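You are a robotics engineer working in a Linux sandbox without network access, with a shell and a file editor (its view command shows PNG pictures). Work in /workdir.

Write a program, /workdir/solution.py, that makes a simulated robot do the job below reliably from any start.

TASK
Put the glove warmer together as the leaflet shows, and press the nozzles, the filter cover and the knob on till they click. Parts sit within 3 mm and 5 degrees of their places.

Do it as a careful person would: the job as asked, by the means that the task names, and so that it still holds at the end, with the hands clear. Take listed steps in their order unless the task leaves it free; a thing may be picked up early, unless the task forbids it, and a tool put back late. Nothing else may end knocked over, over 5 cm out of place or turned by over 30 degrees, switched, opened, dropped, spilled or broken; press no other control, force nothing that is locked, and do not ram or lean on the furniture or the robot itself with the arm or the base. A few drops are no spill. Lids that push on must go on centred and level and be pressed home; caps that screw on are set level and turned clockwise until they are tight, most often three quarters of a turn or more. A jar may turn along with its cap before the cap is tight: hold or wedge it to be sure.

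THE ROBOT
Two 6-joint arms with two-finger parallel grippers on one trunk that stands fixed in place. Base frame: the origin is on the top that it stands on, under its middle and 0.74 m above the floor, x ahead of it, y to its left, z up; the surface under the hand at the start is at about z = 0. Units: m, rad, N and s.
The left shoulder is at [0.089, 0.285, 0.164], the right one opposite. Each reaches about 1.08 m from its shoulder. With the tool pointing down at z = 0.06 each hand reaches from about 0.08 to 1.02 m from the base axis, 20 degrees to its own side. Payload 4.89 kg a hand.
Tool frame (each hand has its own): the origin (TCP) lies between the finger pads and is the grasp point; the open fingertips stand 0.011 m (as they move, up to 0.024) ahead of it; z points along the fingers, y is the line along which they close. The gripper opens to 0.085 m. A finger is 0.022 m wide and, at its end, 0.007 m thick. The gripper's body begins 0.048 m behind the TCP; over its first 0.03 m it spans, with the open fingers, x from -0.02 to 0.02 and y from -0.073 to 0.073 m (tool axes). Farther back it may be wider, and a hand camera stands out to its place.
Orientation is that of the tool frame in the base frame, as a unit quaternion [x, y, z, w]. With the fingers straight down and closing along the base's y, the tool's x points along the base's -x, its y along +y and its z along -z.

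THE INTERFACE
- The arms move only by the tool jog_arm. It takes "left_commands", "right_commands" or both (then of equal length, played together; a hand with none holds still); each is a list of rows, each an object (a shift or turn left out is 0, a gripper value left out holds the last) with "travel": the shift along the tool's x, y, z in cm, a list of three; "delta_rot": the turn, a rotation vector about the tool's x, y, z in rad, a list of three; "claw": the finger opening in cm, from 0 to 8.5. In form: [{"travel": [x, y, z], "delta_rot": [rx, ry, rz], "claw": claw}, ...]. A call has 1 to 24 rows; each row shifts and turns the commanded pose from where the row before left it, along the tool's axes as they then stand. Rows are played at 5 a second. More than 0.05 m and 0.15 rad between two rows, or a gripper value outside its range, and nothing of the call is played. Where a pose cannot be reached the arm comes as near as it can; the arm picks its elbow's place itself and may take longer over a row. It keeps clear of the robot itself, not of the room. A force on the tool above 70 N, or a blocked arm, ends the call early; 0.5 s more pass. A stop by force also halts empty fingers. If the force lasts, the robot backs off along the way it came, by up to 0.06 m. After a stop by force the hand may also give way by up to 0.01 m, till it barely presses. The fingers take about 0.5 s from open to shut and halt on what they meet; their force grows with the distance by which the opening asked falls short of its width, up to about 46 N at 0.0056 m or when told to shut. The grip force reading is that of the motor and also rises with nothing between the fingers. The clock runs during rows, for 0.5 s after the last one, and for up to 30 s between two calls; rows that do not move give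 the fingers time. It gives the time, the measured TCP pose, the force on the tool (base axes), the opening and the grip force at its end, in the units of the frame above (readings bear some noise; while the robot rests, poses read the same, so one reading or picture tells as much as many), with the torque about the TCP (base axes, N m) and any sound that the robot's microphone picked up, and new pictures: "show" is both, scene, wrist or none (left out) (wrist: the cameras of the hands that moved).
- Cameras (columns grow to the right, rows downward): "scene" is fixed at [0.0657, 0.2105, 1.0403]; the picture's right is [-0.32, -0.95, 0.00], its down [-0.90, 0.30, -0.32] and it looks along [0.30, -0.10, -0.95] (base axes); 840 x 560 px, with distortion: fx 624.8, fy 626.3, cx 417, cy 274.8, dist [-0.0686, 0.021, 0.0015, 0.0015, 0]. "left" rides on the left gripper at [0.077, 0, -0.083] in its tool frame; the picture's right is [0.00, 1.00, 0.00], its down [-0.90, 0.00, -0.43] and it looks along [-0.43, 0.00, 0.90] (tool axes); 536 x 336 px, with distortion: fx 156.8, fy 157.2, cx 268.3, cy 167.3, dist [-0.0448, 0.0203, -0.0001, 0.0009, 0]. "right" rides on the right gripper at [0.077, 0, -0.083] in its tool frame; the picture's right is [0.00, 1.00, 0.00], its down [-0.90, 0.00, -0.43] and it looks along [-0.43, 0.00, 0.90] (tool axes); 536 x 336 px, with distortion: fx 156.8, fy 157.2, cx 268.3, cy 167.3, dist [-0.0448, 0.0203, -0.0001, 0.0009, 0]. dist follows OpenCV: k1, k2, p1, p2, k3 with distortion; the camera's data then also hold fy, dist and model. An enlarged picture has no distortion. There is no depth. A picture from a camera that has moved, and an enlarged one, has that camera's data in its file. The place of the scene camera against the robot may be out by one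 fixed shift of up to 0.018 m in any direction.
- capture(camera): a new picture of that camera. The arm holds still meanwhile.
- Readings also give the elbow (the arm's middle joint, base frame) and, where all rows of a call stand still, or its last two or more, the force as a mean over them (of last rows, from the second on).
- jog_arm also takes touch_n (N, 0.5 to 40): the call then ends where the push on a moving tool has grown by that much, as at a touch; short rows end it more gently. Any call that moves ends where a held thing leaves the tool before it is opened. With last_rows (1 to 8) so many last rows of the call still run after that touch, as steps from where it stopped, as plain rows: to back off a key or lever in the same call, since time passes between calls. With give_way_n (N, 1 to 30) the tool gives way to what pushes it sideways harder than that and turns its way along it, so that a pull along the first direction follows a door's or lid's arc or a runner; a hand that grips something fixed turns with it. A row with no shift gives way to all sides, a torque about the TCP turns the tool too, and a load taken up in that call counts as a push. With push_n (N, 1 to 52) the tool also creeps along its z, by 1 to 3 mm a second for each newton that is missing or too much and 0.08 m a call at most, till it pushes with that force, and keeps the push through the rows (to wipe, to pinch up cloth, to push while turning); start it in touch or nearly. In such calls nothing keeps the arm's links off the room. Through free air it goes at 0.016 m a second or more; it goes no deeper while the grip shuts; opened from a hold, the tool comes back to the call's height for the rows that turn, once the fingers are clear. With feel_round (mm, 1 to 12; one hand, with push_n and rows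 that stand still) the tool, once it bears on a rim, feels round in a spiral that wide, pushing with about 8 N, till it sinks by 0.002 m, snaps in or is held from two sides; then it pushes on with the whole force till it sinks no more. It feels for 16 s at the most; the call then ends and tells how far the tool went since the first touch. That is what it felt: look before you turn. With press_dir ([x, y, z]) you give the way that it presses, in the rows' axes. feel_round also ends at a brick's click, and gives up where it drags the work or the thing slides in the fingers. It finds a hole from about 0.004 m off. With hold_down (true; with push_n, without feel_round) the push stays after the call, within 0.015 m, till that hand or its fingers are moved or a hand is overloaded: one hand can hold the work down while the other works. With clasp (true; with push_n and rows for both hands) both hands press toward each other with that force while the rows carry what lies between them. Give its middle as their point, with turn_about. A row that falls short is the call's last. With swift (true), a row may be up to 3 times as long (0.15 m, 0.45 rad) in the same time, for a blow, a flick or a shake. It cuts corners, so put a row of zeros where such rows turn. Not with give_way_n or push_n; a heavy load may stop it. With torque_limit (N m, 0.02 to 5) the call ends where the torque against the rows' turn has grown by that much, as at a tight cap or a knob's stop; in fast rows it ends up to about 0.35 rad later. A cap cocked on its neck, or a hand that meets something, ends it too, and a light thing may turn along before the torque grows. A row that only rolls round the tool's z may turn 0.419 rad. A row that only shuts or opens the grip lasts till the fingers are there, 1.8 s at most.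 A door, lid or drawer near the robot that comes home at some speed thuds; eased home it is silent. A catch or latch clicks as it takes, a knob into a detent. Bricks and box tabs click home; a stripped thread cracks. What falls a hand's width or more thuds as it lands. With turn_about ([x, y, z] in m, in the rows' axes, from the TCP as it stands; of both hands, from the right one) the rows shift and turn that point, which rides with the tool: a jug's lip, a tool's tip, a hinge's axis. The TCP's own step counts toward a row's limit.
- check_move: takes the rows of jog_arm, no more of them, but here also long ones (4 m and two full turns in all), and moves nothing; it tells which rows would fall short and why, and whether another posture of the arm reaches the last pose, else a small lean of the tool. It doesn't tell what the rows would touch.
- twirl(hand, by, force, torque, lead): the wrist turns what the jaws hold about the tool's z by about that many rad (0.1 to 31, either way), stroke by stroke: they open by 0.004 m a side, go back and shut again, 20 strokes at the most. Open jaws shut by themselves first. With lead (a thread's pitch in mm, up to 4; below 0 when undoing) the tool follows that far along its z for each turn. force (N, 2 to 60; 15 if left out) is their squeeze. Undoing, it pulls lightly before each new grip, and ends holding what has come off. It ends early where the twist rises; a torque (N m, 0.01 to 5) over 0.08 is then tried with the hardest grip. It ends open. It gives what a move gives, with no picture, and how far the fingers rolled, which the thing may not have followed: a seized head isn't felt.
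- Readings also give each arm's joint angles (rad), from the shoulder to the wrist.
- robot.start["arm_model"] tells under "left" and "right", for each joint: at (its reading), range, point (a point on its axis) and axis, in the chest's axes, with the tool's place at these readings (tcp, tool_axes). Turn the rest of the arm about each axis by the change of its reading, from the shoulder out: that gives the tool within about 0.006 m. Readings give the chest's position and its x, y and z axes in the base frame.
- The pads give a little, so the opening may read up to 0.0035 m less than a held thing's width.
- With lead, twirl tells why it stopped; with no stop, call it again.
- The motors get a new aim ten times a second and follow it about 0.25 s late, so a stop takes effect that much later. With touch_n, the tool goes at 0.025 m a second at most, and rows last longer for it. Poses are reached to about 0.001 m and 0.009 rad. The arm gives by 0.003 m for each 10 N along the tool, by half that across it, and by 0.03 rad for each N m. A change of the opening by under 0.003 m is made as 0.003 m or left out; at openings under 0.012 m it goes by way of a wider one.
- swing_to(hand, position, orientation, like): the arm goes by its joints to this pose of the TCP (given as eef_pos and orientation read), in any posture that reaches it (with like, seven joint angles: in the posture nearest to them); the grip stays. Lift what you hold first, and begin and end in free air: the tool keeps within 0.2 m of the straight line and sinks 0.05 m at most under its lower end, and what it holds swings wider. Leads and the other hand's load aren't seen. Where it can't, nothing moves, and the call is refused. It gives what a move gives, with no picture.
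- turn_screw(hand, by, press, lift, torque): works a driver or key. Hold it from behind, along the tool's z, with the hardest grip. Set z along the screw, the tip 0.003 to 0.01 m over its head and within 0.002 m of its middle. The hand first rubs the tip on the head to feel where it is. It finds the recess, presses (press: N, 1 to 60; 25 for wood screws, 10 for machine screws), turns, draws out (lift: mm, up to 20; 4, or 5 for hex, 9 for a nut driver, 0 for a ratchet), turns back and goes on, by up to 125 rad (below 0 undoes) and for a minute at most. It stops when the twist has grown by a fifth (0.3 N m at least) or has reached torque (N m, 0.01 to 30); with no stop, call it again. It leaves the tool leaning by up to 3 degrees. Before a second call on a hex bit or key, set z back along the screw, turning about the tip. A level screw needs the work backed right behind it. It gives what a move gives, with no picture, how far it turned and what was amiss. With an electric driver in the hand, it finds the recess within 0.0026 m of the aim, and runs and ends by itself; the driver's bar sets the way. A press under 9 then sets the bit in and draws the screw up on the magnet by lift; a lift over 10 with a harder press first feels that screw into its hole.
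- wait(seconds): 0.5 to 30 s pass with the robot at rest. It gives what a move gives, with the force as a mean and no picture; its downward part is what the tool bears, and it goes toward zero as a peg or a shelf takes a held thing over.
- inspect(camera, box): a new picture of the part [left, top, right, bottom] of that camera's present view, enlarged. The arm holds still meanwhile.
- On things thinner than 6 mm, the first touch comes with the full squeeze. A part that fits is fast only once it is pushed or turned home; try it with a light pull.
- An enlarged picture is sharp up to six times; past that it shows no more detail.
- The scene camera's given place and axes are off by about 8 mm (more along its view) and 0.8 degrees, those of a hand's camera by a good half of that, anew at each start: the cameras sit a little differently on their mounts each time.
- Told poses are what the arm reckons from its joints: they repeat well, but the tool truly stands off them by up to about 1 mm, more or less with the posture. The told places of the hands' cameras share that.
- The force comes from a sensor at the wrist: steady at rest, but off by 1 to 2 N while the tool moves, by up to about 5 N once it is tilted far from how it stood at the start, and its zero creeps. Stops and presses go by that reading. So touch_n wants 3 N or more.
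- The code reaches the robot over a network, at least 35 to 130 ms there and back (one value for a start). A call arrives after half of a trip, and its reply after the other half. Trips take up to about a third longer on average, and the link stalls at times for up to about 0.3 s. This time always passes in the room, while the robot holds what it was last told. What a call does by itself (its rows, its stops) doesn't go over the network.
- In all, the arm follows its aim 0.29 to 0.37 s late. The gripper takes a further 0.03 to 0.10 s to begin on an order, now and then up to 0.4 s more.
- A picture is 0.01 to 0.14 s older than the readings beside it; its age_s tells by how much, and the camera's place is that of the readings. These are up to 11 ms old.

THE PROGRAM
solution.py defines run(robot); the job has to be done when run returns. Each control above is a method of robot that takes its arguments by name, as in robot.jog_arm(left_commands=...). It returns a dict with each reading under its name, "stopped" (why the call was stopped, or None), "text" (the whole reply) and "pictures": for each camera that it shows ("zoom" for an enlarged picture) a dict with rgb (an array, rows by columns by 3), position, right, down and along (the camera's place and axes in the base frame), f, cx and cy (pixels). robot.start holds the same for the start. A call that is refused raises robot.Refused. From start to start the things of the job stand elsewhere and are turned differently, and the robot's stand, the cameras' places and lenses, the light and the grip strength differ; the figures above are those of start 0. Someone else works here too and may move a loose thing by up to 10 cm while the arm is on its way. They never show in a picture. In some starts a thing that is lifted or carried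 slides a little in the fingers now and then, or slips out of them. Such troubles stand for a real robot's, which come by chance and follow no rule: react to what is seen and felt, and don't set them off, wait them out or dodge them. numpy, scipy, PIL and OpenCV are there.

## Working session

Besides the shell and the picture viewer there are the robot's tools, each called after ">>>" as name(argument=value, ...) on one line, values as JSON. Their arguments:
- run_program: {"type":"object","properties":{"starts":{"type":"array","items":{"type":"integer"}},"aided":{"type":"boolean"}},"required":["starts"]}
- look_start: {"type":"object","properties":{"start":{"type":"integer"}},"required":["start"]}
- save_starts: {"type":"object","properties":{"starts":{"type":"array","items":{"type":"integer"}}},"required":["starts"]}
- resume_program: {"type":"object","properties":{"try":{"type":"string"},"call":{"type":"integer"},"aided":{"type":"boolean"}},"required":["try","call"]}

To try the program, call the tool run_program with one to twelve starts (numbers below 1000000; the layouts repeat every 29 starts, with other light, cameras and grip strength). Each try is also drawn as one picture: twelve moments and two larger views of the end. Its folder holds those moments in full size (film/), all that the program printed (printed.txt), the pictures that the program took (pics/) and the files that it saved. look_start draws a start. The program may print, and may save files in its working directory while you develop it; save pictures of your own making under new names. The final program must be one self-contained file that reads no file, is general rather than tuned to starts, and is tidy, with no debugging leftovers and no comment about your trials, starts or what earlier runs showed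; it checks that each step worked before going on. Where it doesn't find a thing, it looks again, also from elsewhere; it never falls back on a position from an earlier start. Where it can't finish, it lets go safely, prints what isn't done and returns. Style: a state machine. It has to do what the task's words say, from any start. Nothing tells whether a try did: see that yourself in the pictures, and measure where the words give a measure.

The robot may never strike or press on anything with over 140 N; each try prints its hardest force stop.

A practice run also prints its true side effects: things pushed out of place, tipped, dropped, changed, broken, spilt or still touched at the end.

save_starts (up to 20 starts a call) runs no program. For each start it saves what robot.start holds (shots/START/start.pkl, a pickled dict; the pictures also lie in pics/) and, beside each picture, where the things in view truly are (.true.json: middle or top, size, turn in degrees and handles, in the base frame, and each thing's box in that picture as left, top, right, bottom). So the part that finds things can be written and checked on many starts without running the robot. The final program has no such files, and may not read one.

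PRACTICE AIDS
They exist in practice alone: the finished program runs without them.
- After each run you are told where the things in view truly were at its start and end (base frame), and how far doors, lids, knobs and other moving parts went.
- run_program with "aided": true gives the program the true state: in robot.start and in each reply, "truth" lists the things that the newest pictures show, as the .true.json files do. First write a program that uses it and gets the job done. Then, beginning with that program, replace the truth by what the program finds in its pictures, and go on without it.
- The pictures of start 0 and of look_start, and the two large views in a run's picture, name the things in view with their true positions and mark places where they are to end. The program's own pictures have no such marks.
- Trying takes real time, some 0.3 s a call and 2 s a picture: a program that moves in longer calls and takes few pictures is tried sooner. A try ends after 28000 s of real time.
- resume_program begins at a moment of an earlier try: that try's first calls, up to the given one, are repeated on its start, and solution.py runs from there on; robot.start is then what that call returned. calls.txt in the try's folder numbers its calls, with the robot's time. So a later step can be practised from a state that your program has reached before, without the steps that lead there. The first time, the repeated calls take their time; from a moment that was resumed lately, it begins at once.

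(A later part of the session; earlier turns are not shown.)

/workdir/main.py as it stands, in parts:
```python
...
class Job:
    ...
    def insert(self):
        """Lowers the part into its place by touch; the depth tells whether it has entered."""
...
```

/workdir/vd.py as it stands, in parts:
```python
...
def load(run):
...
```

```bash
cd /workdir && cat src/p6_choose.py; sed -n 70,272p src/p2_plan.py
```

```text
# ---------------------------------------------------------------------------------------------
# Choosing grips and viewpoints
# ---------------------------------------------------------------------------------------------
PARK = {hand: backward(hand, pose(place, tool_axes(np.pi)))[0][0]
        for hand, place in zip(HANDS, ((0.7, 0.42, 0.42), (0.45, -0.5, 0.35)))}
HEADINGS = np.radians(np.arange(0, 360, 10))
LEANS = np.radians((0, 10, -10, 20, -20, 30, -30, 40, -40, 50, 60, -60, 70, -75, 90, -90))
AMPLE = 0.012  # more clearance than this makes a grip no better
JOINT_COST = 0.15  # for each radian that the joints have to go
FAIR_COST, DETOUR_COST = 3.5, 0.5
PICK_PLAY, PUT_PLAY = 0.018, 0.010  # how much wider than the part the fingers open
# pick: the tool in the part's frame. A move without a step sets the part aside, at `place`.
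Move = namedtuple("Move", "cost hand part step place pick")


def grasp_of(kind, lean, reach):
    """The tool in a part's frame, with the part's axis running across the pads."""
    axes = tool_axes(0, lean)
    inset = np.clip(PAD_HALF_WIDTH / max(abs(np.tan(lean)), 1e-6), 0.008, 0.012)
    height = reach + inset * np.cos(lean) + PAD_HALF_WIDTH * abs(np.sin(lean))
    return pose(height * EZ - (fingertip(2 * kind.radius) - inset) * axes[:, 2], axes)


def grasps_for(part, step):
    """Yields the ways to hold a part, each with its handicap, the plainest first.

    Leaning far, the fingers can't press a part home, and a tube hides its socket from the camera.
    """
    kind, balls = part.kind, hand_balls(2 * part.kind.radius)[PAD_BALLS:]
    most = 35 if step and step.clicks else 55 if step and kind in TUBES else 75 if part.upright else 95
    for lean in LEANS[np.abs(LEANS) < np.radians(most)]:
        for reach in [kind.reach] if part.upright else np.arange(kind.reach, 0, -0.027):
            grasp = (end_for_end(kind) if part.axis[2] < -0.9 else pose()) @ grasp_of(kind, lean, reach)
            if np.all(distance_to_solid(Part(kind, pose()).solid(), apply(grasp, balls[:, :3])) > balls[:, 3] - 0.004):
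                yield abs(lean) * (1.5 if step and step.clicks else 0.7) + 3 * (kind.reach - reach), grasp


def like_grasps(kind, grasp):
    """A grasp turned about the part's axis in all the ways that leave the part looking the same."""
    return np.array([flat_pose(0, 0, 0, heading) @ grasp for heading in ((0, np.pi) if kind is TRAY else HEADINGS)])


def lifted(tools, by):
    result = np.array(tools)
    result[..., 2, 3] += by
    return result


def clear_above(tools, part):
    """The tools raised till the fingers are over the part, and over all that is low and loose."""
    fingertips = placed_balls(tools.reshape(-1, 4, 4), hand_balls(2 * part.kind.radius)[:4])[0][..., 2].min(1)
    return lifted(tools, np.squeeze(max(surroundings(part, 0.018)[:, 2].max(), 0.078) - fingertips))


def lookout(tool, step):
    """The pose, above and behind the one that seats a part, from which the camera sees the place."""
    rise = 0.03 + (step.mouth - step.seat if step else 0)
    back = (0.025 + 0.045 * max(tool[2, 0], 0)) * unit(tool[:3, 0] * (1, 1, 0))
    return shifted(tool, rise * EZ - back)


def grip_on(kind, held):
    balls = part_balls(kind)
    return Grip(2 * kind.radius, np.column_stack([apply(held, balls[:, :3]), balls[:, 3]]))


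class Planner:
    """Chooses hands, grips and places by how much room they leave and how far the joints have to go."""

    def __init__(self, world):
        self.world = world
        self.shunned = {hand: [] for hand in HANDS}  # postures at which something went wrong
        self.taken_places = []  # places on the table that turned out not to be empty

    def space(self, hand, without=(), floor=0.0):
        return Space(hand, self.world.obstacles(without), PARK[OTHER[hand]], floor)

    def stroke_costs(self, space, lows, highs, opening):
        """The postures at the lower ends of straight strokes, and how poor each stroke is (inf if blocked)."""
        joints, free = space.room_at(lows, Grip(opening))
        for share in (1, 0.65, 0.3):
            open_ones = free > -0.002
            between = lows + share * (highs - lows)
            free[open_ones] = np.minimum(free[open_ones], space.room_at(between[open_ones], Grip(opening))[1])
        costs = np.where(free > -0.002, 100 * np.maximum(AMPLE - free, 0), np.inf)
        costs += 0.1 * np.abs(joints[:, 5]) + 3 * np.abs(lows[:, 2, 1])  # a rolled wrist; fingers at unlike heights
        for shunned in self.shunned[space.hand]:
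            costs += 2 * np.exp(-(norm(joints - shunned) / 0.5) ** 2)
        return joints, costs

    def put_costs(self, space, kind, step, place, grasps):
        """Like `stroke_costs`, for putting a part in a place that the camera has to see first."""
        puts = place @ grasps
        joints, costs = self.stroke_costs(space, puts, clear_above(puts, Part(kind, place)), 2 * kind.radius + PUT_PLAY)
        lookouts = np.array([lookout(put, step) for put in puts])
        costs[space.room_at(lookouts, grip_on(kind, inverse(grasps[0])))[1] < 0.003] = np.inf
        if step and kind not in NOZZLES:
            marks = landmarks(self.world.base, step.spot)
            costs += [0.8 * (apply(inverse(tool), marks)[:, 0] < -0.005).mean() for tool in lookouts]
        return joints, costs

    def move_to(self, part, step, place, without=()):
        """The best way to bring a part to a place, or None."""
        kind, best = part.kind, None
        spaces = [self.space(hand, [part, *without]) for hand in HANDS]
        for handicap, grasp in grasps_for(part, step):
            if best and best.cost < handicap + 0.4:
                continue
            grasps = like_grasps(kind, grasp)
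            picks, opening = part.frame @ grasps, 2 * kind.radius + PICK_PLAY
            for space in spaces:
                here, pick_costs = self.stroke_costs(space, picks, clear_above(picks, part), opening)
                if np.isinf(pick_costs).all():
                    continue
                there, put_costs = self.put_costs(space, kind, step, place, grasps)
                costs = handicap + pick_costs[:, None] + put_costs + JOINT_COST * np.abs(here[:, None] - there).sum(2)
                if costs.min() < (best.cost if best else np.inf):
                    best = Move(costs.min(), space.hand, part, step, place, grasps[costs.min(1).argmin()])
        return best

    def put_for(self, move, held, joints):
        """The best tool pose to bring a held part to its place, from the posture `joints`, or None."""
        place = self.world.place_of(move.step) if move.step else move.place
        grasps = like_grasps(move.part.kind, inverse(held))
        there, costs = self.put_costs(self.space(move.hand, [move.part]), move.part.kind, move.step, place, grasps)
        costs += JOINT_COST * np.abs(there - joints).sum(1)
        return place @ grasps[costs.argmin()] if np.isfinite(costs).any() else None

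    def fingertips_on(self, part, stroke, joints):
        """The best hand and tool pose to set the shut fingers on top of a part and move them by `stroke`, or None."""
        rise = part.kind.height / 2 if abs(part.axis[2]) > 0.9 else part.kind.radius / norm(part.axis[:2])
        top, choices = part.middle + rise * EZ - 0.1 * stroke, []
        for hand in HANDS:
            for lean in np.radians((0, 15, -15)):
                tools = np.array([pose(top - fingertip(0) * axes[:, 2], axes)
                                  for axes in (tool_axes(heading, lean) for heading in HEADINGS)])
                costs = 4 * abs(lean)
                for way in (0.04 * EZ, stroke):
                    there, more = self.stroke_costs(self.space(hand, [part]), tools, pose(way) @ tools, 0)
                    costs += more + JOINT_COST / 2 * np.abs(there - joints[hand]).sum(1)
                choices.append((costs.min(), hand, tools[costs.argmin()]))
        cost, hand, tool = min(choices, key=lambda choice: choice[0])
        return (hand, tool) if np.isfinite(cost) else None

    def way_out(self, part):
        """The level stroke that gives a part the most room."""
        strokes = 0.05 * circle(16)
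        passed = np.linspace(0.2 * strokes, strokes, 5)[:, :, None] + apply(part.frame, part_balls(part.kind)[:, :3])
        room = np.min([distance_to_solid(solid, passed) for solid in self.world.solids([part])], 0)
        return strokes[np.minimum(room, 0.06).min(2).mean(0).argmax()]

    def free_places(self, part, lying=False):
        """Empty places on the table, the nearest first; a lying part points another way at each."""
        spots = box_corners(np.arange(0.22, 0.56, 0.04), np.arange(-0.3, 0.56, 0.04), (0.03,))
        solids = self.world.solids() + [block(place, (0, 0), (0.03, 0.03), 0, 0.06) for place in self.taken_places]
        room = np.min([distance_to_solid(solid, spots) for solid in solids], 0)
        spots = spots[room > part.solid().half[2 if lying else 0] + 0.05]
        return [flat_pose(x, y, 0, 2.4 * lying * rank) @ resting(part.kind, np.pi / 2 * lying)
                for rank, (x, y, _) in enumerate(spots[np.argsort(norm(spots - part.foot))])]

    def moves_aside(self, part, lying=False):
        places = self.free_places(part, lying)[:60 if lying else 24:3]
        return filter(None, (self.move_to(part, None, place) for place in places))

    def place_aside(self, move, held, joints):
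        """An empty place on the table where the part in hand can be put down, or None."""
        return next((place for lying in (False, True) for place in self.free_places(move.part, lying)[:24]
                     if self.put_for(move._replace(step=None, place=place), held, joints) is not None), None)

    def detours(self, part, step):
        """Yields moves that set the part or a neighbour aside, each with the cost of doing the step that way."""
        place = self.world.place_of(step)
        for other in sorted(self.world.loose(), key=lambda other: norm(other.middle - part.middle))[:4]:
            if other is part or self.move_to(part, step, place, [other]):
                for first in self.moves_aside(other):
                    was, other.frame = other.frame, first.place
                    second = self.move_to(part, step, place)
                    other.frame = was
                    if second:
                        yield first._replace(cost=first.cost + second.cost + DETOUR_COST)

    def move_for(self, step):
        """The move that does a step or, where that is poor, one that prepares a better one; or None."""
        fitting = self.world.loose(step.kind)
        moves = list(filter(None, (self.move_to(part, step, self.world.place_of(step)) for part in fitting)))
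        if all(move.cost > FAIR_COST for move in moves):
            moves += [move for part in fitting for move in self.detours(part, step)]
        if not moves:
            moves = [move for part in fitting if not part.upright for move in self.moves_aside(part, lying=True)]
        return min(moves, key=lambda move: move.cost, default=None)

    def viewpoint(self, hand, grip, target, distance, heading, lean, floor):
        """A clear posture, as near as may be to the heading and lean, that has the target ahead of the camera."""
        choices = box_corners(HEADINGS, np.radians(np.arange(-20, 61, 10)), (0,))[:, :2]
        tools = [pose(target - axes @ (distance * EZ + CAMERA_IN_TOOL[:3, 3]), axes)
                 for axes in (tool_axes(*choice) for choice in choices)]
        joints, free = self.space(hand, floor=floor).room_at(tools, grip)
        costs = 0.5 * np.abs(wrap(choices[:, 0] - np.radians(heading))) + np.abs(choices[:, 1] - np.radians(lean))
        return joints[np.where(free > 0.015, costs, np.inf).argmin()] if free.max() > 0.015 else None

    def part_at(self, step):
        return next((part for part in self.parts if part.step is step), None)

    def loose(self, kind=None):
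        return [part for part in self.parts if not part.step and kind in (None, part.kind)]

    def missing(self):
        """The kinds of the parts whose whereabouts aren't known, once for each part."""
        kinds = [step.kind for step in STEPS]
        for part in self.parts:
            kinds.remove(part.kind)
        return kinds

    def has_room(self, part):
        """Whether a part could rest there: not inside anything, and not in the air."""
        low = part.middle[2] - part.kind.height / 2 * abs(part.axis[2]) < 0.04
        propped = low or distance_to_solid(self.body_solid(), part.middle) < 0.05
        return propped and all(distance_to_solid(solid, part.middle) > 0.002 for solid in self.solids())

    def add(self, part):
        self.parts.append(part)
        self.lost = [other for other in self.lost if other.kind in self.missing()]
        if part.kind in TUBES and part.upright:
            self.cups.append(part.foot[:2])

    def move_base(self, base):
        """Puts the base, and the parts that sit on it, in a new place."""
        for part in self.parts:
            if part.step:
                part.frame = base @ inverse(self.base) @ part.frame
        self.base = base

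    def part_solids(self, without=()):
        return [part.solid() for part in self.parts if part not in without]

    def body_solid(self):
        return block(self.base, (0, 0), BASE_HALF, 0, DECK)

    def socket_solids(self):
        return [block(self.base, spot, (SOCKET_OUTER,) * 2, DECK, SOCKET_TOP, True) for spot in SOCKETS]

    def leaflet_solid(self):
        sheet, length = self.leaflet @ pose(rotation=turn(-LEAFLET_LEAN * EX)), LEAFLET_HEIGHT / np.cos(LEAFLET_LEAN)
        return block(sheet, (0, 0.08), (LEAFLET_HALF_WIDTH, 0.08), 0, length, margin=0.006)

    def solids(self, without=()):
        found = FIXTURES + self.part_solids(without)
        found += [block(flat_pose(*cup), (0, 0), (0.036, 0.036), 0, CUP_FLOOR) for cup in self.cups]
        found += [block(flat_pose(*cup), (0, 0), (CUP_RADIUS,) * 2, 0, CUP_TOP, True) for cup in self.cups]
        if self.base is not None:
            found += [self.body_solid(), block(self.base, FRAME, FRAME_HALF, DECK, FRAME_TOP),
                      block(self.base, WELL, (WELL_OUTER,) * 2, DECK, WELL_TOP, True),
                      block(self.base, SHAFT, (SHAFT_RADIUS,) * 2, DECK, SHAFT_TOP, True), *self.socket_solids()]
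        if self.leaflet is not None:
            found.append(self.leaflet_solid())
        return found

    def obstacles(self, without=()):
        """All that an arm has to keep clear of: a lost part may still be about where it was."""
        return self.solids(without) + [part.solid()._replace(margin=0.014) for part in self.lost]


def arm_solids(hand, joints):
    """Cylinders that cover an arm up to its wrist."""
    return [Solid(pose((start[0] + end[0]) / 2, swing_between(EZ, unit(end[0] - start[0]))),
                  vec(radius, radius, norm(end[0] - start[0]) / 2 + radius / 2), True, 0.012)
            for start, end, radius in arm_rods(hand, joints)[1]]


def distance_to_solid(solid, points):
    local = np.abs((points - solid.frame[:3, 3]) @ solid.frame[:3, :3])
    if solid.round:
        beyond = np.stack([norm(local[..., :2]), local[..., 2]], -1) - solid.half[1:]
    else:
        beyond = local - solid.half
    return norm(np.maximum(beyond, 0)) + np.minimum(beyond.max(-1), 0) - solid.margin


def distance_to_rod(rod, points):
    start, end, radius = rod
    along, offset = (end - start)[:, None], points - start[:, None]
    share = np.clip((offset * along).sum(-1) / (along ** 2).sum(-1), 0, 1)
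    return norm(offset - share[..., None] * along) - radius


def placed_balls(tools, balls):
    return balls[:, :3] @ tools[:, :3, :3].transpose(0, 2, 1) + tools[:, None, :3, 3], balls[:, 3]


def grip_balls(grip):
    return hand_balls(grip.opening) if grip.load is None else np.vstack([hand_balls(grip.opening), grip.load])


def lowest_point(tool, grip):
    centres, radii = placed_balls(tool[None], grip_balls(grip))
    return (centres[0, :, 2] - radii).min()


def rod_balls(rods):
    counts = [int(norm(end[0] - start[0]) / (0.6 * radius)) + 2 for start, end, radius in rods]
    centres = [np.linspace(start, end, n, axis=1) for (start, end, _), n in zip(rods, counts)]
    return np.concatenate(centres, 1), np.repeat([rod[2] for rod in rods], counts)


class Space:
    """The room as one arm finds it, with the other arm at rest."""

    def __init__(self, hand, solids, other_joints=None, floor=0.0):
        """Things that aren't among the solids may reach up to `floor`."""
        self.hand, self.solids, self.floor, self.other_rods = hand, solids, floor, []
        if other_joints is not None:
            tools, self.other_rods = arm_rods(OTHER[hand], other_joints)
            tcp, z = tools[:, :3, 3], tools[:, :3, 2]
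            self.other_rods.append((tcp - 0.04 * z, tcp - 0.12 * z, 0.09))

    def clearance(self, joints, grip, bulge=SHOULDER_BULGE):
        """The least free distance at each posture."""
        tools, rods = arm_rods(self.hand, joints)
        hand, hand_radii = placed_balls(tools, grip_balls(grip))
        links, link_radii = rod_balls(rods[1:])
        wrist, wrist_radii = rod_balls(rods[6:])
        points, radii = np.concatenate([hand, links], 1), np.r_[hand_radii, link_radii]
        is_pad = np.arange(len(radii)) < PAD_BALLS
        free = points[..., 2] - 0.001
        for solid in self.solids:
            free = np.minimum(free, distance_to_solid(solid, points))
        for rod in self.other_rods:
            free = np.minimum(free, distance_to_rod(rod, points) - ARMS_MARGIN)
        free = (free - radii - 0.003 * ~is_pad).min(1)
        for solid in self.solids[len(FIXTURES):]:
            free = np.minimum(free, distance_to_solid(solid, rods[2][0]) - bulge)
        wide_berth = hand_radii + 0.01 * is_pad[:len(hand_radii)] + SELF_MARGIN
        for rod in rods[:3] + rods[4:5]:
            free = np.minimum(free, (distance_to_rod(rod, hand) - wide_berth).min(1))
        free = np.minimum(free, (distance_to_rod(rods[2], wrist) - wrist_radii).min(1) - SELF_MARGIN)
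        return np.minimum(free, (hand[..., 2] - hand_radii).min(1) - self.floor)

    def room_at(self, tools, grip):
        """Joint angles and clearance for tool poses; the clearance is -1 where they are out of reach."""
        joints, valid = backward(self.hand, tools)
        free = np.full(len(joints), -1.0)
        if valid.any():
            free[valid] = self.clearance(joints[valid], grip)
        return joints, free

    def route(self, start, goal, grip):
        """The postures that lead from `start` to `goal` by a short, clear way, or None."""
        ends = np.array([start, goal])
        at_ends = self.clearance(ends, grip)
        # The shoulder's housing has only one way to go, so at the last it may pass closer than the rest.
        for wanted, count, closer in ((0.015, 40, 0), (0.012, 160, 0), (0.005, 240, 0.006)):
            def clear(postures):
                from_ends = np.abs(postures[:, None] - ends).max(2)
                needed = np.minimum(wanted, (at_ends - 0.002 + 2 * wanted * from_ends).min(1))
                return self.clearance(postures, grip, SHOULDER_BULGE - closer) > needed

            stops = self._stops(ends, count)
            nodes = np.vstack([ends, stops[clear(stops)]])
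            tcp = forward(self.hand, nodes)[0][:, :3, 3]
            costs = norm(tcp[:, None] - tcp) + 0.15 * norm(nodes[:, None] - nodes) + 0.02
            passed = set()
            for _ in range(500):
                before, path = dijkstra(costs, indices=1, return_predecessors=True)[1], [0]
                while before[path[-1]] >= 0:
                    path.append(before[path[-1]])
                if path[-1] != 1:
                    break
                for leg in (leg for leg in zip(path, path[1:]) if leg not in passed):
                    if not clear(interpolate(self.hand, nodes[list(leg)], 0.012, 0.06)).all():
                        costs[leg] = costs[leg[::-1]] = 0
                        break
                    passed.add(leg)
                else:
                    return nodes[path]
        return None

    def _stops(self, ends, count):
        """Postures to pass through: above both ends, and scattered over the way between them."""
        tools = forward(self.hand, ends)[0]
        outward = unit((tools[:, :3, 3] - SHOULDER * MIRROR[self.hand]) * vec(1, 1, 0))
        offsets = (0.025, 0), (0.05, 0), (0.09, 0), (0.14, 0), (0.2, 0), (0.28, 0), (0.1, 0.06), (0.2, 0.1)
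        stops = [shifted(tool, rise * EZ + out * away) for tool, away in zip(tools, outward) for rise, out in offsets]
        rng = np.random.default_rng(count)
        for shares in rng.uniform(size=(count, 2, 1)):
            tool, turned = forward(self.hand, ends[0] + shares * (ends[1] - ends[0]))[0]
            place = tool[:3, 3] + rng.uniform(0, 0.25) * (rng.uniform(-0.5, 0.5, 3) + EZ)
            stops.append(pose(place, tool_axes(heading_of(turned[:3, 0]), rng.uniform(-0.1, 0.5))))
        joints, valid = backward(self.hand, stops)
        return joints[valid]


def interpolate(hand, corners, stride, twist):
    """Postures along straight lines in joint space, no more than about `stride` m and `twist` rad apart."""
    way = [corners[:1]]
    for start, end in zip(corners[:-1], corners[1:]):
        tools = forward(hand, np.linspace(start, end, 9))[0]
        length = 8 * norm(np.diff(tools[:, :3, 3], axis=0)).max()
        angle = 8 * norm(rotvec_of(tools[:-1, :3, :3].transpose(0, 2, 1) @ tools[1:, :3, :3])).max()
        count = max(length / stride, angle / twist, np.abs(end - start).max() / (1.5 * twist))
        if count > 1e-3:
            way.append(np.linspace(start, end, int(count) + 2)[1:])
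    return np.concatenate(way)
```

```bash
cd /workdir && cat w/b1.py; python3 w/b1.py 031_start83:6,9,12,15,36,39; cat src/p4_vision.py
```

```text
import sys,pickle,numpy as np,cv2
def zoom(run,i):
    log=pickle.load(open(f'/workdir/runs/{run}/log.pkl','rb'))
    return [log[k][2]['pictures']['zoom']['rgb'] for k in i]
ims=[]
for a in sys.argv[1:]:
    run,ks=a.split(':'); ims+=zoom(run,[int(k) for k in ks.split(',')])
ims=[cv2.resize(i,(520,326)) for i in ims]
while len(ims)%3: ims.append(ims[0]*0)
cv2.imwrite('/workdir/w/a.png',np.vstack([np.hstack(ims[k:k+3]) for k in range(0,len(ims),3)])[...,::-1])


# ---------------------------------------------------------------------------------------------
# What things look like
# ---------------------------------------------------------------------------------------------
# Colours as (log red/green, log blue/green), in light that gives the table the first tone of wood.
PALETTE = {
    "wood": [(0.32, -0.53), (0.27, -0.44), (0.42, -0.70)],
    "grey": [(0.03, -0.12)],
    "yellow": [(0.14, -0.95), (0.22, -1.5)],
    "orange": [(0.62, -0.75), (0.75, -1.25), (1.0, -1.0)],
    "sheen": [(0.5, -0.47), (0.33, -0.27), (0.21, -0.15)],
    "red": [(0.55, -0.2), (1.2, -0.3)],
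    "teal": [(-0.5, -0.12), (-1.0, -0.12)],
    "blue": [(-0.25, 0.25), (-0.5, 0.55)],
}
# pieces: convex point sets with their colours. marks: points on edges in faces that look along +z,
# each with the direction that leads from the bright side to the dark one. Below `sunk` it is hidden.
Shape = namedtuple("Shape", "pieces marks sunk", defaults=(-1,))
NO_MARKS = np.zeros((0, 2, 3))


def lathe(profile, spot=(0, 0)):
    return np.vstack([circle(48) * radius + (*spot, z) for radius, z in profile])


def box_corners(xs, ys, zs):
    return vec(*((x, y, z) for x in xs for y in ys for z in zs))


def hull_of(solid):
    x, y, z = solid.half + solid.margin
    return apply(solid.frame, lathe([(x, -z), (x, z)]) if solid.round else box_corners((-x, x), (-y, y), (-z, z)))


def ring_marks(radius, z, outward, spot=(0, 0), count=32):
    return np.stack([circle(count) * radius + (*spot, z), circle(count) * outward], 1)


def base_shape():
    sockets = [(lathe([(SOCKET_OUTER, DECK), (SOCKET_OUTER, SOCKET_TOP)], spot), f"glossy {colour}")
               for spot, colour in zip(SOCKETS, SOCKET_COLOURS)]
    ticks = []
    for angle in np.radians(np.arange(-30, 211, 30)):
        tick = flat_pose(*SHAFT, DECK, angle)
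        ticks += [(apply(tick, vec(radius, side * 0.0008, 0)), side * tick[:3, 1])
                  for radius in (0.024, 0.027) for side in (-1, 1)]
        ticks += [(apply(tick, vec(0.0254 + side * 0.0033, 0, 0)), side * tick[:3, 0]) for side in (-1, 1)]
    return Shape(sockets, np.array(ticks))


def part_shape(kind):
    radius, height, marks = kind.radius, kind.height, NO_MARKS
    if kind is TRAY:
        corners = box_corners(*((TRAY_CORNER - half, half - TRAY_CORNER) for half in TRAY_HALF), (0,))
        wall = [(TRAY_CORNER, 0), (TRAY_CORNER, height - 0.001), (TRAY_CORNER - 0.0008, height)]
        pieces = [np.vstack([lathe(wall, corner[:2]) for corner in corners])]
    elif kind in TUBES:
        pieces = [lathe([(radius - 0.001, 0), (radius, 0.001), (radius, height - NECK)]),
                  lathe([(NECK_RADIUS, height - NECK), (NECK_RADIUS, height)])]
        marks = ring_marks(BORE, height, -1, count=48)
    else:
        pieces = [lathe([(CROWNS[kind][0][0], 0)] + [(r, height - depth) for r, depth in CROWNS[kind]])]
    if kind is COVER:
        marks = np.vstack([ring_marks(ring + side * COVER_RING_WIDTH / 2, height, -side, count=16)
                           for ring in COVER_RINGS for side in (-1, 1)])
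    return Shape([(piece, kind.colour) for piece in pieces], marks)


def leaflet_shape():
    top = LEAFLET_HEIGHT * vec(0, np.tan(LEAFLET_LEAN), 1)
    corners = [side * LEAFLET_HALF_WIDTH * EX + share * top for side in (-1, 1) for share in (0, 1)]
    return Shape([(np.array(corners), "white")], NO_MARKS)


def hand_pieces(opening):
    """Convex point sets, in the tool frame, that cover the hand as its camera sees it."""
    half, tip = opening / 2, fingertip(opening)
    pieces = [box_corners((-0.02, 0.02), (-0.073, 0.073), (-0.06, -0.048)),
              box_corners((-0.02, 0.03), (-0.073, 0.073), (-0.09, -0.06))]
    for side in (-1, 1):
        sections = [box_corners((-wide, wide), (side * inner, side * outer), (z,)) for wide, inner, outer, z in (
            (0.011, half, half + 0.008, tip), (0.011, half, half + 0.014, tip - 0.037),
            (0.015, half, half + 0.028, tip - 0.04), (0.02, 0.006, 0.062 + 0.15 * opening, -0.055))]
        pieces += [np.vstack(pair) for pair in zip(sections, sections[1:])]
    return pieces


BASE_SHAPE, LEAFLET_SHAPE = base_shape(), leaflet_shape()
SHAPES = {step.kind: part_shape(step.kind) for step in STEPS}


# ---------------------------------------------------------------------------------------------
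# Pictures
# ---------------------------------------------------------------------------------------------
LENS_GAP = 0.03  # nothing comes nearer to a camera


def told_frame(picture):
    axes = np.column_stack([picture[name] for name in ("right", "down", "along")])
    return pose(picture["position"], Rotation.from_matrix(axes).as_matrix())


@dataclass
class Camera:
    mount: np.ndarray  # its told frame in the tool frame
    lens: dict  # the data of its plain pictures
    correction: np.ndarray = field(default_factory=pose)  # its true frame in the told one
    table: np.ndarray = None  # the table's colour in its pictures

    def box_around(self, tool, points):
        """The part of the plain picture to enlarge so as to see those of the points that are in it."""
        size = vec(*self.lens["rgb"].shape[1::-1])
        local = apply(inverse(tool @ self.mount @ self.correction), points)
        flat = local[:, :2] / np.maximum(local[:, 2:], 0.005)
        radial = np.minimum((flat ** 2).sum(1, keepdims=True), 3)
        flat *= np.polyval([*self.lens["dist"][1::-1], 1], radial)
        pixels = np.clip(flat * self.lens["f"] + (self.lens["cx"], self.lens["cy"]), 0, size)
        half = size / 2 * np.clip(((np.ptp(pixels, axis=0) + 12) / size).max(), 1 / 6, 1)
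        middle = np.clip((pixels.min(0) + pixels.max(0)) / 2, half, size - half)
        return np.r_[middle - half, middle + half].round().astype(int).tolist()


class View:
    """An undistorted picture of a hand camera."""

    def __init__(self, camera, picture, opening, arms=()):
        self.camera, self.told, self.opening, self.arms = camera, told_frame(picture), opening, list(arms)
        self.tool = self.told @ inverse(camera.mount)
        self.rgb = cv2.GaussianBlur(picture["rgb"].astype(np.float32), (0, 0), 0.8)
        self.focal, self.centre = picture["f"], vec(picture["cx"], picture["cy"])
        self.masks = {}
        if camera.table is None:
            tone = np.log(self.rgb + 8)
            wooden = norm(tone[..., ::2] - tone[..., 1:2] - PALETTE["wood"][0]) < 0.22
            camera.table = np.median(self.rgb[wooden & (self.open_area() > 0)], 0)

    @property
    def frame(self):
        return self.told @ self.camera.correction

    @property
    def eye(self):
        return self.frame[:3, 3]

    def project(self, points):
        """The pixels and depths of points."""
        local = apply(inverse(self.frame), points)
        depth = np.maximum(local[..., 2], 0.005)
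        return local[..., :2] / depth[..., None] * self.focal + self.centre, depth

    def sample(self, image, pixels, outside=0.0):
        places = np.clip(pixels, -1e4, 1e4).astype(np.float32).reshape(len(pixels), -1, 2)
        values = cv2.remap(image, places, None, cv2.INTER_LINEAR, borderValue=(outside,) * 3)
        return values.reshape(pixels.shape[:-1] + image.shape[2:])

    def mask(self, colour):
        """How surely each pixel has this colour, from 0 to 1."""
        if not self.masks:
            tone = np.log(self.rgb + 8) - np.log(self.camera.table + 8).astype(np.float32)
            chroma = tone[..., ::2] - tone[..., 1:2] + np.float32(PALETTE["wood"][0])
            away = {name: np.min([norm(chroma - np.float32(shade)) for shade in shades], 0)
                    for name, shades in PALETTE.items()}
            second = np.sort(list(away.values()), 0)[:2]
            for name, distance in away.items():
                self.masks[name] = np.clip(0.5 + (second.sum(0) - 2 * np.minimum(distance, second[1])
                                                  - np.maximum(distance - second[1], 0)) / 0.16, 0, 1)
            self.masks["white"] = self.masks["grey"] * np.minimum(np.exp(tone[..., 1]) / 1.3, 1)
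            for name in ("orange", "red"):
                self.masks[name] = np.minimum(self.masks[name] + 0.7 * self.masks["sheen"], 1)
            for name in SOCKET_COLOURS:  # a highlight washes the colour out, but not to the deck's grey
                self.masks[f"glossy {name}"] = np.maximum(self.masks[name], 0.6 * (1 - self.masks["grey"]))
        return self.masks[colour]

    def open_area(self, screens=()):
        """1 where neither the hand nor any of the solids `screens` covers the picture."""
        area = np.ones(self.rgb.shape[:2], np.float32)
        for points in [apply(self.tool, piece) for piece in hand_pieces(self.opening)] + [*map(hull_of, screens)]:
            local = apply(inverse(self.frame), points)
            ahead, behind = local[local[:, 2] > LENS_GAP, None], local[local[:, 2] <= LENS_GAP]
            if len(ahead):
                cut = ahead + (behind - ahead) * (ahead[..., 2:] - LENS_GAP) / (ahead - behind)[..., 2:]
                local = np.vstack([ahead[:, 0], cut.reshape(-1, 3)])
                pixels = local[:, :2] / local[:, 2:] * self.focal + self.centre
                cv2.fillConvexPoly(area, cv2.convexHull(pixels.astype(np.int32)), 0)
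        return cv2.erode(area, np.ones((7, 7), np.uint8), borderValue=0)


# ---------------------------------------------------------------------------------------------
# Fitting a shape to the edges in pictures
# ---------------------------------------------------------------------------------------------
# support: the share of the edges in sight that were found; sight: the share that was in sight.
Fit = namedtuple("Fit", "frame support sight")
# The edge points in sight, the ways that move them along their normals, and what was found at them.
Edges = namedtuple("Edges", "points ways offsets worth sight")
NEAR_REACH, NEAR_SCALE = 0.0025, 0.0007  # m, and m for each pixel


def outline(view, points, count=72):
    """Points on the outline of a convex point set, the outward normals there, and its polygon."""
    pixels, depth = view.project(points)
    corners = cv2.convexHull(pixels.astype(np.float32), returnPoints=False)[:, 0]
    following = np.roll(corners, -1)
    sides = pixels[following] - pixels[corners]
    run = np.r_[0, np.cumsum(norm(sides) * (depth[corners] + depth[following]))]
    place = np.interp((np.arange(count) + 0.5) / count * run[-1], run, np.arange(len(run)))
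    side, share = place.astype(int), place[:, None] % 1
    normals = unit(sides[side]) @ vec((0, -1), (1, 0))
    return points[corners[side]] * (1 - share) + points[following[side]] * share, normals, pixels[corners]


def expected_edges(view, shape, frame, with_marks):
    """Yields the points, picture normals and inner colour (None for marks) of the shape's edges."""
    outlines = [outline(view, apply(frame, piece)) for piece, _ in shape.pieces]
    for (points, normals, polygon), (_, colour) in zip(outlines, shape.pieces):
        beyond, bare = view.project(points)[0] + 2 * normals, apply(inverse(frame), points)[:, 2] > shape.sunk
        for other in (other.astype(np.float32) for _, _, other in outlines if other is not polygon):
            bare &= [cv2.pointPolygonTest(other, pixel, False) < 0 for pixel in beyond.tolist()]
        yield points[bare], normals[bare], colour
    if with_marks and len(shape.marks):
        points, across = apply(frame, shape.marks[:, 0]), shape.marks[:, 1] @ frame[:3, :3].T
        along = view.project(points + 1e-4 * np.cross(across, frame[:3, 2]))[0] - view.project(points)[0]
        facing = unit(view.eye - points) @ frame[:3, 2] > 0.3
        yield points[facing], (unit(along) @ vec((0, -1), (1, 0)))[facing], None


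def edge_offsets(view, points, normals, colour, reach):
    """How far out along its normal the edge near each point lies (m; nan where there is none), and how much it tells.

    From near by an edge counts even where shade or gloss hides the part's colour, but it tells less.
    """
    pixels, depth = view.project(points)
    scale = depth / view.focal
    span = np.clip(reach / scale, 2.0, 60)
    steps = np.arange(-2 * int(span.max()) - 10, 2 * int(span.max()) + 11) / 2
    lines = pixels[:, None] + steps[:, None] * normals[:, None]
    sideways = normals[:, None, ::-1] * (1, -1)
    profile = sum(view.sample(view.rgb, lines + offset * sideways, np.nan) for offset in (-1, 0, 1)) / 3
    slope = gaussian_filter1d(profile, 1.5, 1, order=1)
    if colour is None:
        strength = -slope.mean(2) / (gaussian_filter1d(profile.mean(2), 3, 1) + 20) * 40
        coloured = weight = np.ones_like(strength)
    else:
        inside = view.sample(view.mask(colour), lines)
        inner, outer = np.roll(inside, 6, 1), np.roll(inside, -6, 1)
        strength, coloured = norm(slope), (inner - outer) / (inner + 0.3)
        near = (reach < NEAR_REACH) & (scale < NEAR_SCALE)
        weight = np.maximum(coloured, 0.45 * (1 - inner * outer) * (strength > 2) * near[:, None])
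    peak = (strength >= np.roll(strength, 1, 1)) & (strength > np.roll(strength, -1, 1))
    usable = peak & (np.abs(steps) <= span[:, None]) & (weight > 0.15) & (strength > 1)
    merit = np.where(usable, np.sqrt(np.abs(strength)) * weight * (1 - 0.5 * (steps / span[:, None]) ** 2), 0)
    best, rows = np.clip(merit.argmax(1), 1, None), np.arange(len(points))
    before, at, after = (strength[rows, best + offset] for offset in (-1, 0, 1))
    fraction = 0.5 * (before - after) / np.minimum(before - 2 * at + after, -1e-6)
    offsets = np.where(usable.any(1), (steps[best] + fraction / 2) * scale, np.nan)
    return offsets, np.where(coloured[rows, best] > 0.15, 1, 0.4)


def measure(view, area, shape, frame, reach):
    """Looks for a shape's edges in the open area of a view."""
    found, total = [(np.zeros((0, 3)), np.zeros((0, 3)), np.zeros(0), np.zeros(0))], 0
    for points, normals, colour in expected_edges(view, shape, frame, reach < NEAR_REACH):
        total += len(points)
        seen = view.sample(area, view.project(points)[0]) > 0.99 if len(points) else []
        if np.any(seen):
            points, normals = points[seen], normals[seen]
            slant = ((view.project(points)[0] - view.centre) / view.focal * normals).sum(1)
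            ways = np.column_stack([normals, -slant]) @ view.frame[:3, :3].T
            found.append((points, ways, *edge_offsets(view, points, normals, colour, reach)))
    points, *rest = map(np.concatenate, zip(*found))
    return Edges(points, *rest, len(points) / max(total, 1))


def leverage(edges, pivot):
    """The change of each edge offset for a shift along, and a turn about, each axis of `pivot`."""
    return np.hstack([edges.ways @ pivot[:3, :3], np.cross(edges.points - pivot[:3, 3], edges.ways) @ pivot[:3, :3]])


def fit(views, areas, shape, frame, pivot, slack, reach, camera_slack=(0,) * 6, doubt=0.0):
    """Moves `frame` until the shape's edges meet those in the views, which must lie within `reach`.

    `slack` tells how freely it may shift along and turn about the axes of `pivot`. With `camera_slack`
    the mounting of the views' camera is corrected too. The views may disagree by `doubt`.
    """
    slack, change = np.r_[slack, camera_slack], np.zeros(12)
    start, camera = inverse(pivot) @ frame, views[0].camera
    mounting = camera.correction
    blur = np.mean([norm(view.eye - frame[:3, 3]) / view.focal for view in views])
    reaches = [r for r in reach * 0.62 ** np.arange(12) if r > 0.0012 + doubt] + [0.0012 + doubt] * 2
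    for reach in reaches:
        measures = [measure(view, area, shape, frame, reach) for view, area in zip(views, areas)]
        levers = np.vstack([np.hstack([leverage(edges, pivot), -leverage(edges, view.frame)])
                            for view, edges in zip(views, measures)]) * slack
        offsets, worth = np.hstack([(edges.offsets, edges.worth) for edges in measures])
        levers, found, worth = (values[np.isfinite(offsets)] for values in (levers, offsets, worth))
        sight = max(edges.sight for edges in measures)
        if len(found) < 8:
            return Fit(frame, 0.0, sight)
        step, trust = np.zeros(12), 20 * len(views) / len(offsets) / 0.0002 ** 2
        for tolerance in np.maximum(reach * vec(1, 0.6, 0.4, 0.3), 0.0005 + 1.5 * blur + doubt):
            weighted = levers.T * trust / (1 + ((found - levers @ step) / tolerance) ** 2) ** 2
            step = np.linalg.solve(weighted @ levers + np.eye(12), weighted @ found - change)
        change += step
        moved = change * slack
        frame = pivot @ pose(moved[:3], turn(moved[3:6])) @ start
        camera.correction = mounting @ pose(moved[6:9], turn(moved[9:]))
    agreeing = np.abs(found - levers @ step) < 0.0005 + 0.6 * blur + doubt
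    return Fit(frame, worth[agreeing].sum() / len(offsets), sight)


def refit(view, area, shape, frame, pivot, slack, reach):
    """Fits a shape that is either just where it was thought to be or somewhere within `reach`."""
    return max((fit([view], [area], shape, frame, pivot, slack, r) for r in sorted({0.95 * NEAR_REACH, reach})),
               key=lambda result: result.support)


# ---------------------------------------------------------------------------------------------
# Searching the table
# ---------------------------------------------------------------------------------------------
CELL = 0.004
TABLE_GRID = np.array([[(x, y, 0) for y in np.arange(-0.46, 0.74, CELL)] for x in np.arange(-0.06, 0.72, CELL)])
# A cue: points of a thing, all at one height, where a colour counts for it, or against it if weight < 0.
Cue = namedtuple("Cue", "colour weight points")


class TableMap:
    """The colours that a set of views shows in level planes over the table."""

    def __init__(self, views, areas):
        self.views, self.areas, self.planes = views, areas, {}

    def plane(self, colour, z):
        key = colour, round(z, 3)
        if key not in self.planes:
            total, count = 0, 0
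            for view, area in zip(self.views, self.areas):
                pixels = view.project(TABLE_GRID + z * EZ)[0]
                seen = view.sample(area, pixels)
                total, count = total + seen * view.sample(view.mask(colour), pixels), count + seen
            self.planes[key] = total / np.maximum(count, 1)
        return self.planes[key]

    def search(self, cues, headings, count, apart, least):
        """The level poses at which the cues match best, with their scores."""
        scores = []
        for heading in headings:
            score = 0
            for cue in cues:
                cells = np.round(cue.points @ turn(heading * EZ).T / CELL).astype(int)[:, :2]
                middle = np.abs(cells).max(0)
                kernel = np.zeros(2 * middle + 1, np.float32)
                np.add.at(kernel, tuple((cells + middle).T), cue.weight / len(cells))
                score = score + cv2.filter2D(self.plane(cue.colour, cue.points[0, 2]), -1, kernel,
                                             borderType=cv2.BORDER_CONSTANT)
            scores.append(score)
        best, chosen, found = np.max(scores, 0), np.argmax(scores, 0), []
        while len(found) < count and best.max() > least:
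            cell = np.unravel_index(best.argmax(), best.shape)
            found.append((flat_pose(*TABLE_GRID[cell], headings[chosen[cell]]), best[cell]))
            best[norm(TABLE_GRID - TABLE_GRID[cell]) < apart] = 0
        return found


def row_of(xs, y, z):
    return box_corners(xs, (y,), (z,))


def base_cues():
    along = np.linspace(-0.14, 0.14, 15)
    rims = [Cue(colour, 0.25, circle(16) * (SOCKET_OUTER - 0.0025) + (*spot, SOCKET_TOP))
            for spot, colour in zip(SOCKETS, SOCKET_COLOURS)]
    return rims + [Cue("grey", 0.4, row_of(along, -0.04, DECK)), Cue("grey", -0.2, row_of(along, 0.11, DECK))]


def leaflet_cues():
    along, slope = np.linspace(-1, 1, 21) * (LEAFLET_HALF_WIDTH - 0.006), np.tan(LEAFLET_LEAN)
    beside = (-LEAFLET_HALF_WIDTH - 0.012, LEAFLET_HALF_WIDTH + 0.012)
    return [Cue("grey", 0.4, row_of(along, 0.008 * slope, 0.008)), Cue("grey", -0.4, row_of(along, -0.008, 0)),
            Cue("white", 0.3, row_of(along, 0.12 * slope, 0.12)), Cue("white", 0.3, row_of(along, 0.24 * slope, 0.24)),
            Cue("grey", -0.1, row_of(beside, 0.008 * slope, 0.008))]


def part_cues(part):
    """Cuts through a part that rests at the origin, and a ring round the highest one."""
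    solid, steps = part.solid(), np.arange(-24, 25) * CELL
    low, high = (extreme(hull_of(solid._replace(margin=0))[:, 2]) for extreme in (min, max))
    cues = []
    for share in (0.3, 0.6, 0.85):
        points = box_corners(steps, steps, (low + share * (high - low),))
        away = distance_to_solid(solid, points) + solid.margin
        cues.append(Cue(part.kind.colour, 1 / 3, points[away < -0.002]))
    return cues + [Cue(part.kind.colour, -0.6, points[np.abs(away - 0.012) < 0.003])]
```

View /workdir/w/a.png

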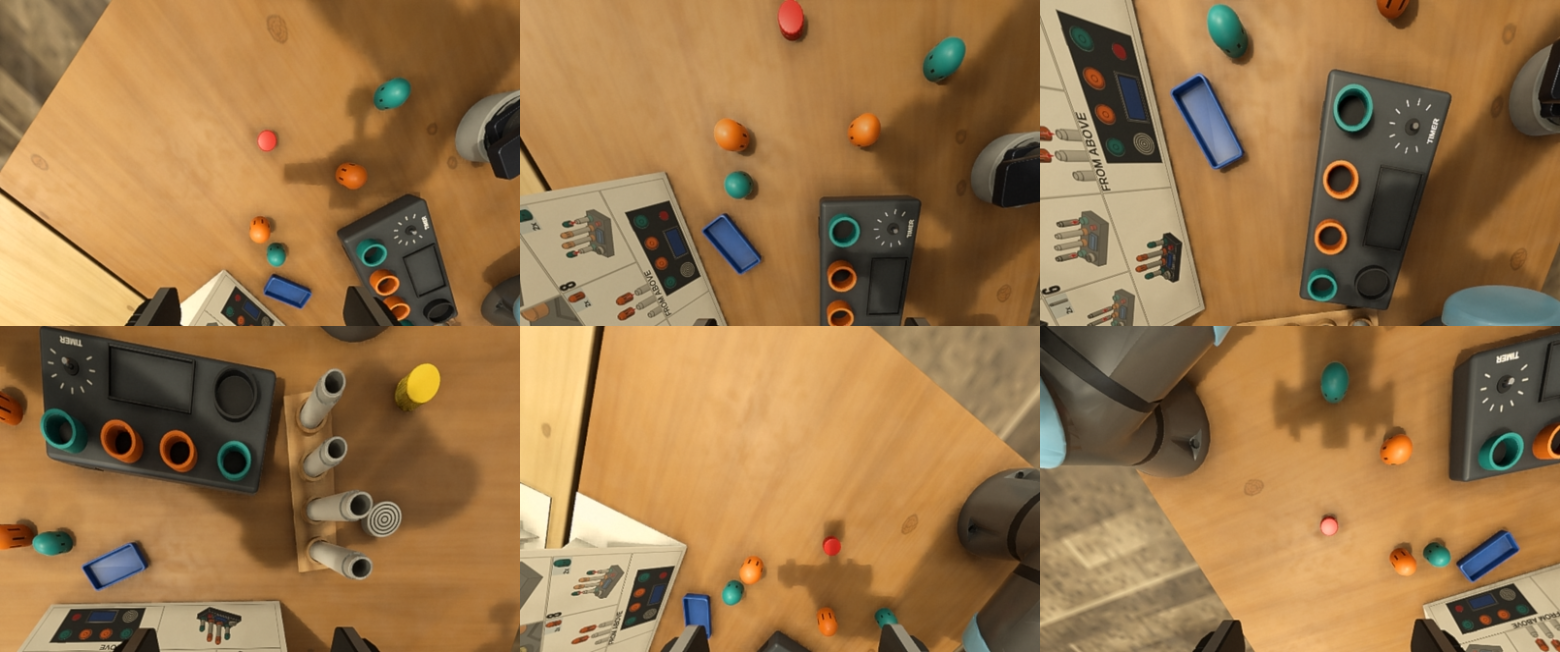

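```bash
cd /workdir && ls runs | tr '\n' ' '; cat sn.py; cat ed.py; cat src/p3_motion.py
```

```text
003_start1 004_start4 005_start4 006_start4 007_start7 008_start19 009_start4 010_start19 010_start20 010_start4 010_start8 011_start4 012_start4 013_start0 013_start1 013_start2 013_start3 013_start5 013_start6 014_start27 014_start8 015_start17 015_start4 016_start17 016_start4 017_start17 017_start4 018_start0 018_start17 018_start4 018_start9 019_start0 019_start17 020_start30 020_start31 020_start32 020_start34 020_start36 020_start37 020_start39 020_start40 020_start41 020_start42 021_start42 022_start34 022_start37 022_start42 022_start43 022_start44 022_start45 022_start47 022_start50 022_start51 022_start52 023_start100 023_start101 024_start27 024_start34 024_start37 025_start1 025_start3 026_start1 026_start3 027_start2 027_start8 028_start11 028_start8 029_start53 029_start54 029_start55 029_start57 029_start68 029_start70 029_start72 029_start73 029_start74 029_start76 030_start58 030_start64 030_start67 030_start69 030_start77 030_start79 030_start80 030_start81 031_start58 031_start69 031_start82 031_start83 031_start84 031_start85 031_start86 031_start87 031_start88 031_start89 """Rebuilds eyes/world/view from the snapshots of a run, for offline vision tests."""
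from devrun import *
from dv import draw
import glob,types
BYNAME={s.kind.name:s.kind for s in STEPS}
class Run:
    def __init__(s,name):
        s.dir=glob.glob(f'/workdir/runs/{name}')[0]; s.name=s.dir.split('/')[-1]; s.log=pickle.load(open(s.dir+'/log.pkl','rb')); s.snaps=pickle.load(open(s.dir+'/snaps.pkl','rb'))
    def at(s,call):
        sn=next(x for x in s.snaps if x['call']==call); rb=types.SimpleNamespace(start=s.log[0][2]); arms=Arms(rb); w=World(sn['base'],sn['leaflet'],list(sn['cups']),[Part(BYNAME[k],f.copy(),None if i is None else STEPS[i],c) for k,f,i,c in sn['parts']])
        e=Eyes(arms,w); h=sn['hand']; e.cameras[h].correction=sn['corr']; e.cameras[h].table=sn['table']; arms.readings=s.log[call-1][2]
        v=View(e.cameras[h],s.log[call][2]['pictures']['zoom'],arms.opening(h),[x for a in HANDS for x in arm_solids(a,arms.joints(a))]); v.truth=s.log[call][2].get('truth') or []
        e.look=lambda *a:v
        return types.SimpleNamespace(eyes=e,world=w,view=v,hand=h,part=None if sn['part'] is None else w.parts[sn['part']],step=None if sn['step'] is None else STEPS[sn['step']],held=sn['held'],call=call,arms=arms)
    def calls(s,caller): return [x['call'] for x in s.snaps if caller in x['caller']]
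def truth_of(x,part):
    T=[t for t in x.view.truth if t['name'] in part.kind.name]
    return min(T,key=lambda t:norm(t['centre']-part.middle)) if T else None
def sheet(ims,cols=3,w=600,out='/workdir/w/o.png'):
    ims=[cv2.resize(i,(w,int(w*336/536))) for i in ims]
    while len(ims)%cols: ims.append(0*ims[0])
    cv2.imwrite(out,np.vstack([np.hstack(ims[i:i+cols]) for i in range(0,len(ims),cols)]))
def label(im,t): cv2.putText(im,t,(5,20),0,.6,(0,255,255),2); return im
def sub(path,a,b,cnt=1):
    path=path if '/' in path or '.' in path else __import__('glob').glob(f'/workdir/src/{path}_*.py')[0]
    s=open(path).read(); assert a in s,(path,a); open(path,'w').write(s.replace(a,b,cnt))
def between(path,a,b,new):
    path=path if '/' in path or '.' in path else __import__('glob').glob(f'/workdir/src/{path}_*.py')[0]
    s=open(path).read(); i=s.index(a); j=s.index(b,i+1) if b else len(s); open(path,'w').write(s[:i]+new+s[j:])


# ---------------------------------------------------------------------------------------------
# Moving the arms
# ---------------------------------------------------------------------------------------------
class Trouble(Exception):
    """A step did not go as planned; the state machine decides what to try next."""


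class NoWay(Trouble):
    """The arm hasn't moved, for want of a clear way."""


class Arms:
    """The robot's controls in terms of poses in the base frame."""

    def __init__(self, robot):
        self.robot, self.readings = robot, robot.start
        self.aim = {hand: self.tool(hand) for hand in HANDS}
        self.clicked = False

    def tool(self, hand):
        axes = Rotation.from_quat(self.readings[f"{hand}_orientation"]).as_matrix()
        return pose(self.readings[f"{hand}_eef_pos"], axes)

    def joints(self, hand):
        return np.delete(self.readings[f"{hand}_joint angles"], 2)

    def opening(self, hand):
        return self.readings[f"{hand}_finger_gap"]

    def force(self, hand):
        return vec(*self.readings.get(f"{hand}_mean force", self.readings[f"{hand}_force"]))

    def note(self, reply):
        """Takes in a reply; returns why the arm was stopped, or None."""
        self.readings = reply
        self.clicked |= any(sound in str(reply.get("heard")) for sound in ("snap", "click"))
        return reply["stopped"] or ("the arm fell short" if "out of reach" in reply["text"] else None)

    def rows_to(self, hand, tools):
        steps = [inverse(a) @ b for a, b in zip([self.aim[hand], *tools[:-1]], tools)]
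        return [{"travel": (100 * step[:3, 3]).tolist(), "delta_rot": rotvec_of(step[:3, :3]).tolist()}
                for step in steps]

    def follow(self, hand, tools, opening=None, **options):
        """Plays one row for each pose; returns why the arm was stopped, or None."""
        for first in range(0, len(tools), 24):
            chunk = tools[first:first + 24]
            rows = self.rows_to(hand, chunk)
            if opening is not None:
                rows[0]["claw"] = 100 * opening
            stopped = self.note(self.robot.jog_arm(**{f"{hand}_commands": rows}, **options))
            # Each move ends a little off by chance, so only half of a small miss is put down to the arm's sag.
            near = np.all(np.less(gap_between(chunk[-1], self.tool(hand)), (0.004, 0.03)))
            self.aim[hand] = blend(chunk[-1], self.tool(hand), 0.5 if near and not stopped else 1)
            if stopped:
                return stopped
        return None

    def line(self, hand, goal, stride=0.03, rest=1, **options):
        """Moves the tool along a straight line, then rests for some rows."""
        start = self.aim[hand]
        distance, angle = gap_between(start, goal)
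        count = int(max(distance / stride, angle / 0.1)) + 1
        tools = [blend(start, goal, share) for share in np.arange(1, count + 1) / count]
        return self.follow(hand, tools + [goal] * rest, **options)

    def settle(self, hand, goal):
        """Takes out what a move has fallen short of its goal."""
        for _ in range(3):
            if np.any(np.greater(gap_between(goal, self.tool(hand)), (0.0008, 0.007))):
                self.line(hand, goal, rest=2)

    def travel(self, hand, corners):
        way = interpolate(hand, corners, 0.04, 0.135)
        tools = list(forward(hand, way)[0])
        return self.follow(hand, tools[1:] + tools[-1:])

    def set_opening(self, hand, opening):
        return self.follow(hand, [self.aim[hand]] * 2, opening)

    def swing(self, hand, joints):
        """Goes to a posture by the joints, which also turns a wrist over."""
        tool = forward(hand, joints)[0][0]
        self.note(self.robot.swing_to(hand=hand, position=tool[:3, 3].tolist(), like=np.insert(joints, 2, 0).tolist(),
                                      orientation=Rotation.from_matrix(tool[:3, :3]).as_quat().tolist()))
        self.aim[hand] = self.tool(hand)

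    def rest(self):
        self.note(self.robot.wait(seconds=0.5))
```

```bash
cd /workdir && cat > w/c2.py <<'E'
"""Collects the first four overview pictures of every recorded run in one small file."""
import sys; sys.path.insert(0,'/workdir')
import pickle,glob,os,numpy as np
out={}
for d in sorted(glob.glob('runs/0[12][0-9]_*')+glob.glob('runs/03*')):
    if not os.path.exists(d+'/log.pkl'): continue
    try: log=pickle.load(open(d+'/log.pkl','rb'))
    except Exception as e: print(d,e); continue
    ks=[k for k,(n,kw,r) in enumerate(log) if n=='inspect'][:4]
    if len(ks)<4 or log[0][2].get('time',0)>0 or ks[3]>20: print('skip',d,ks); continue
    st=int(d.split('start')[1])
    T=[t for k in [0]+ks for t in (log[k][2].get('truth') or [])]
    start=dict(log[0][2])
    out[st]=dict(run=d,start=start,shots=[(log[k][1]['camera'],{a:b for a,b in log[k-1][2].items() if a!='pictures'},log[k][2]['pictures']['zoom']) for k in ks],truth=T)
pickle.dump(out,open('w/over.pkl','wb')); print(sorted(out),len(out))
E
time python3 w/c2.py; ls -la w/over.pkl; df -h /workdir | tail -1
```

```text
[0, 1, 2, 3, 4, 8, 9, 11, 17, 27, 30, 31, 32, 34, 36, 37, 39, 40, 41, 42, 43, 44, 45, 47, 50, 51, 52, 53, 54, 55, 57, 58, 64, 67, 68, 69, 70, 72, 73, 74, 76, 77, 79, 80, 81, 82, 83, 84, 85, 86, 87, 88, 89] 53
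-rw-r--r-- 1 agent agent 246971256 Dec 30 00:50 w/over.pkl
/dev/vda        252G  8.0G   74G  10% /
real	0m4.060s
user	0m2.286s
sys	0m1.741s
```

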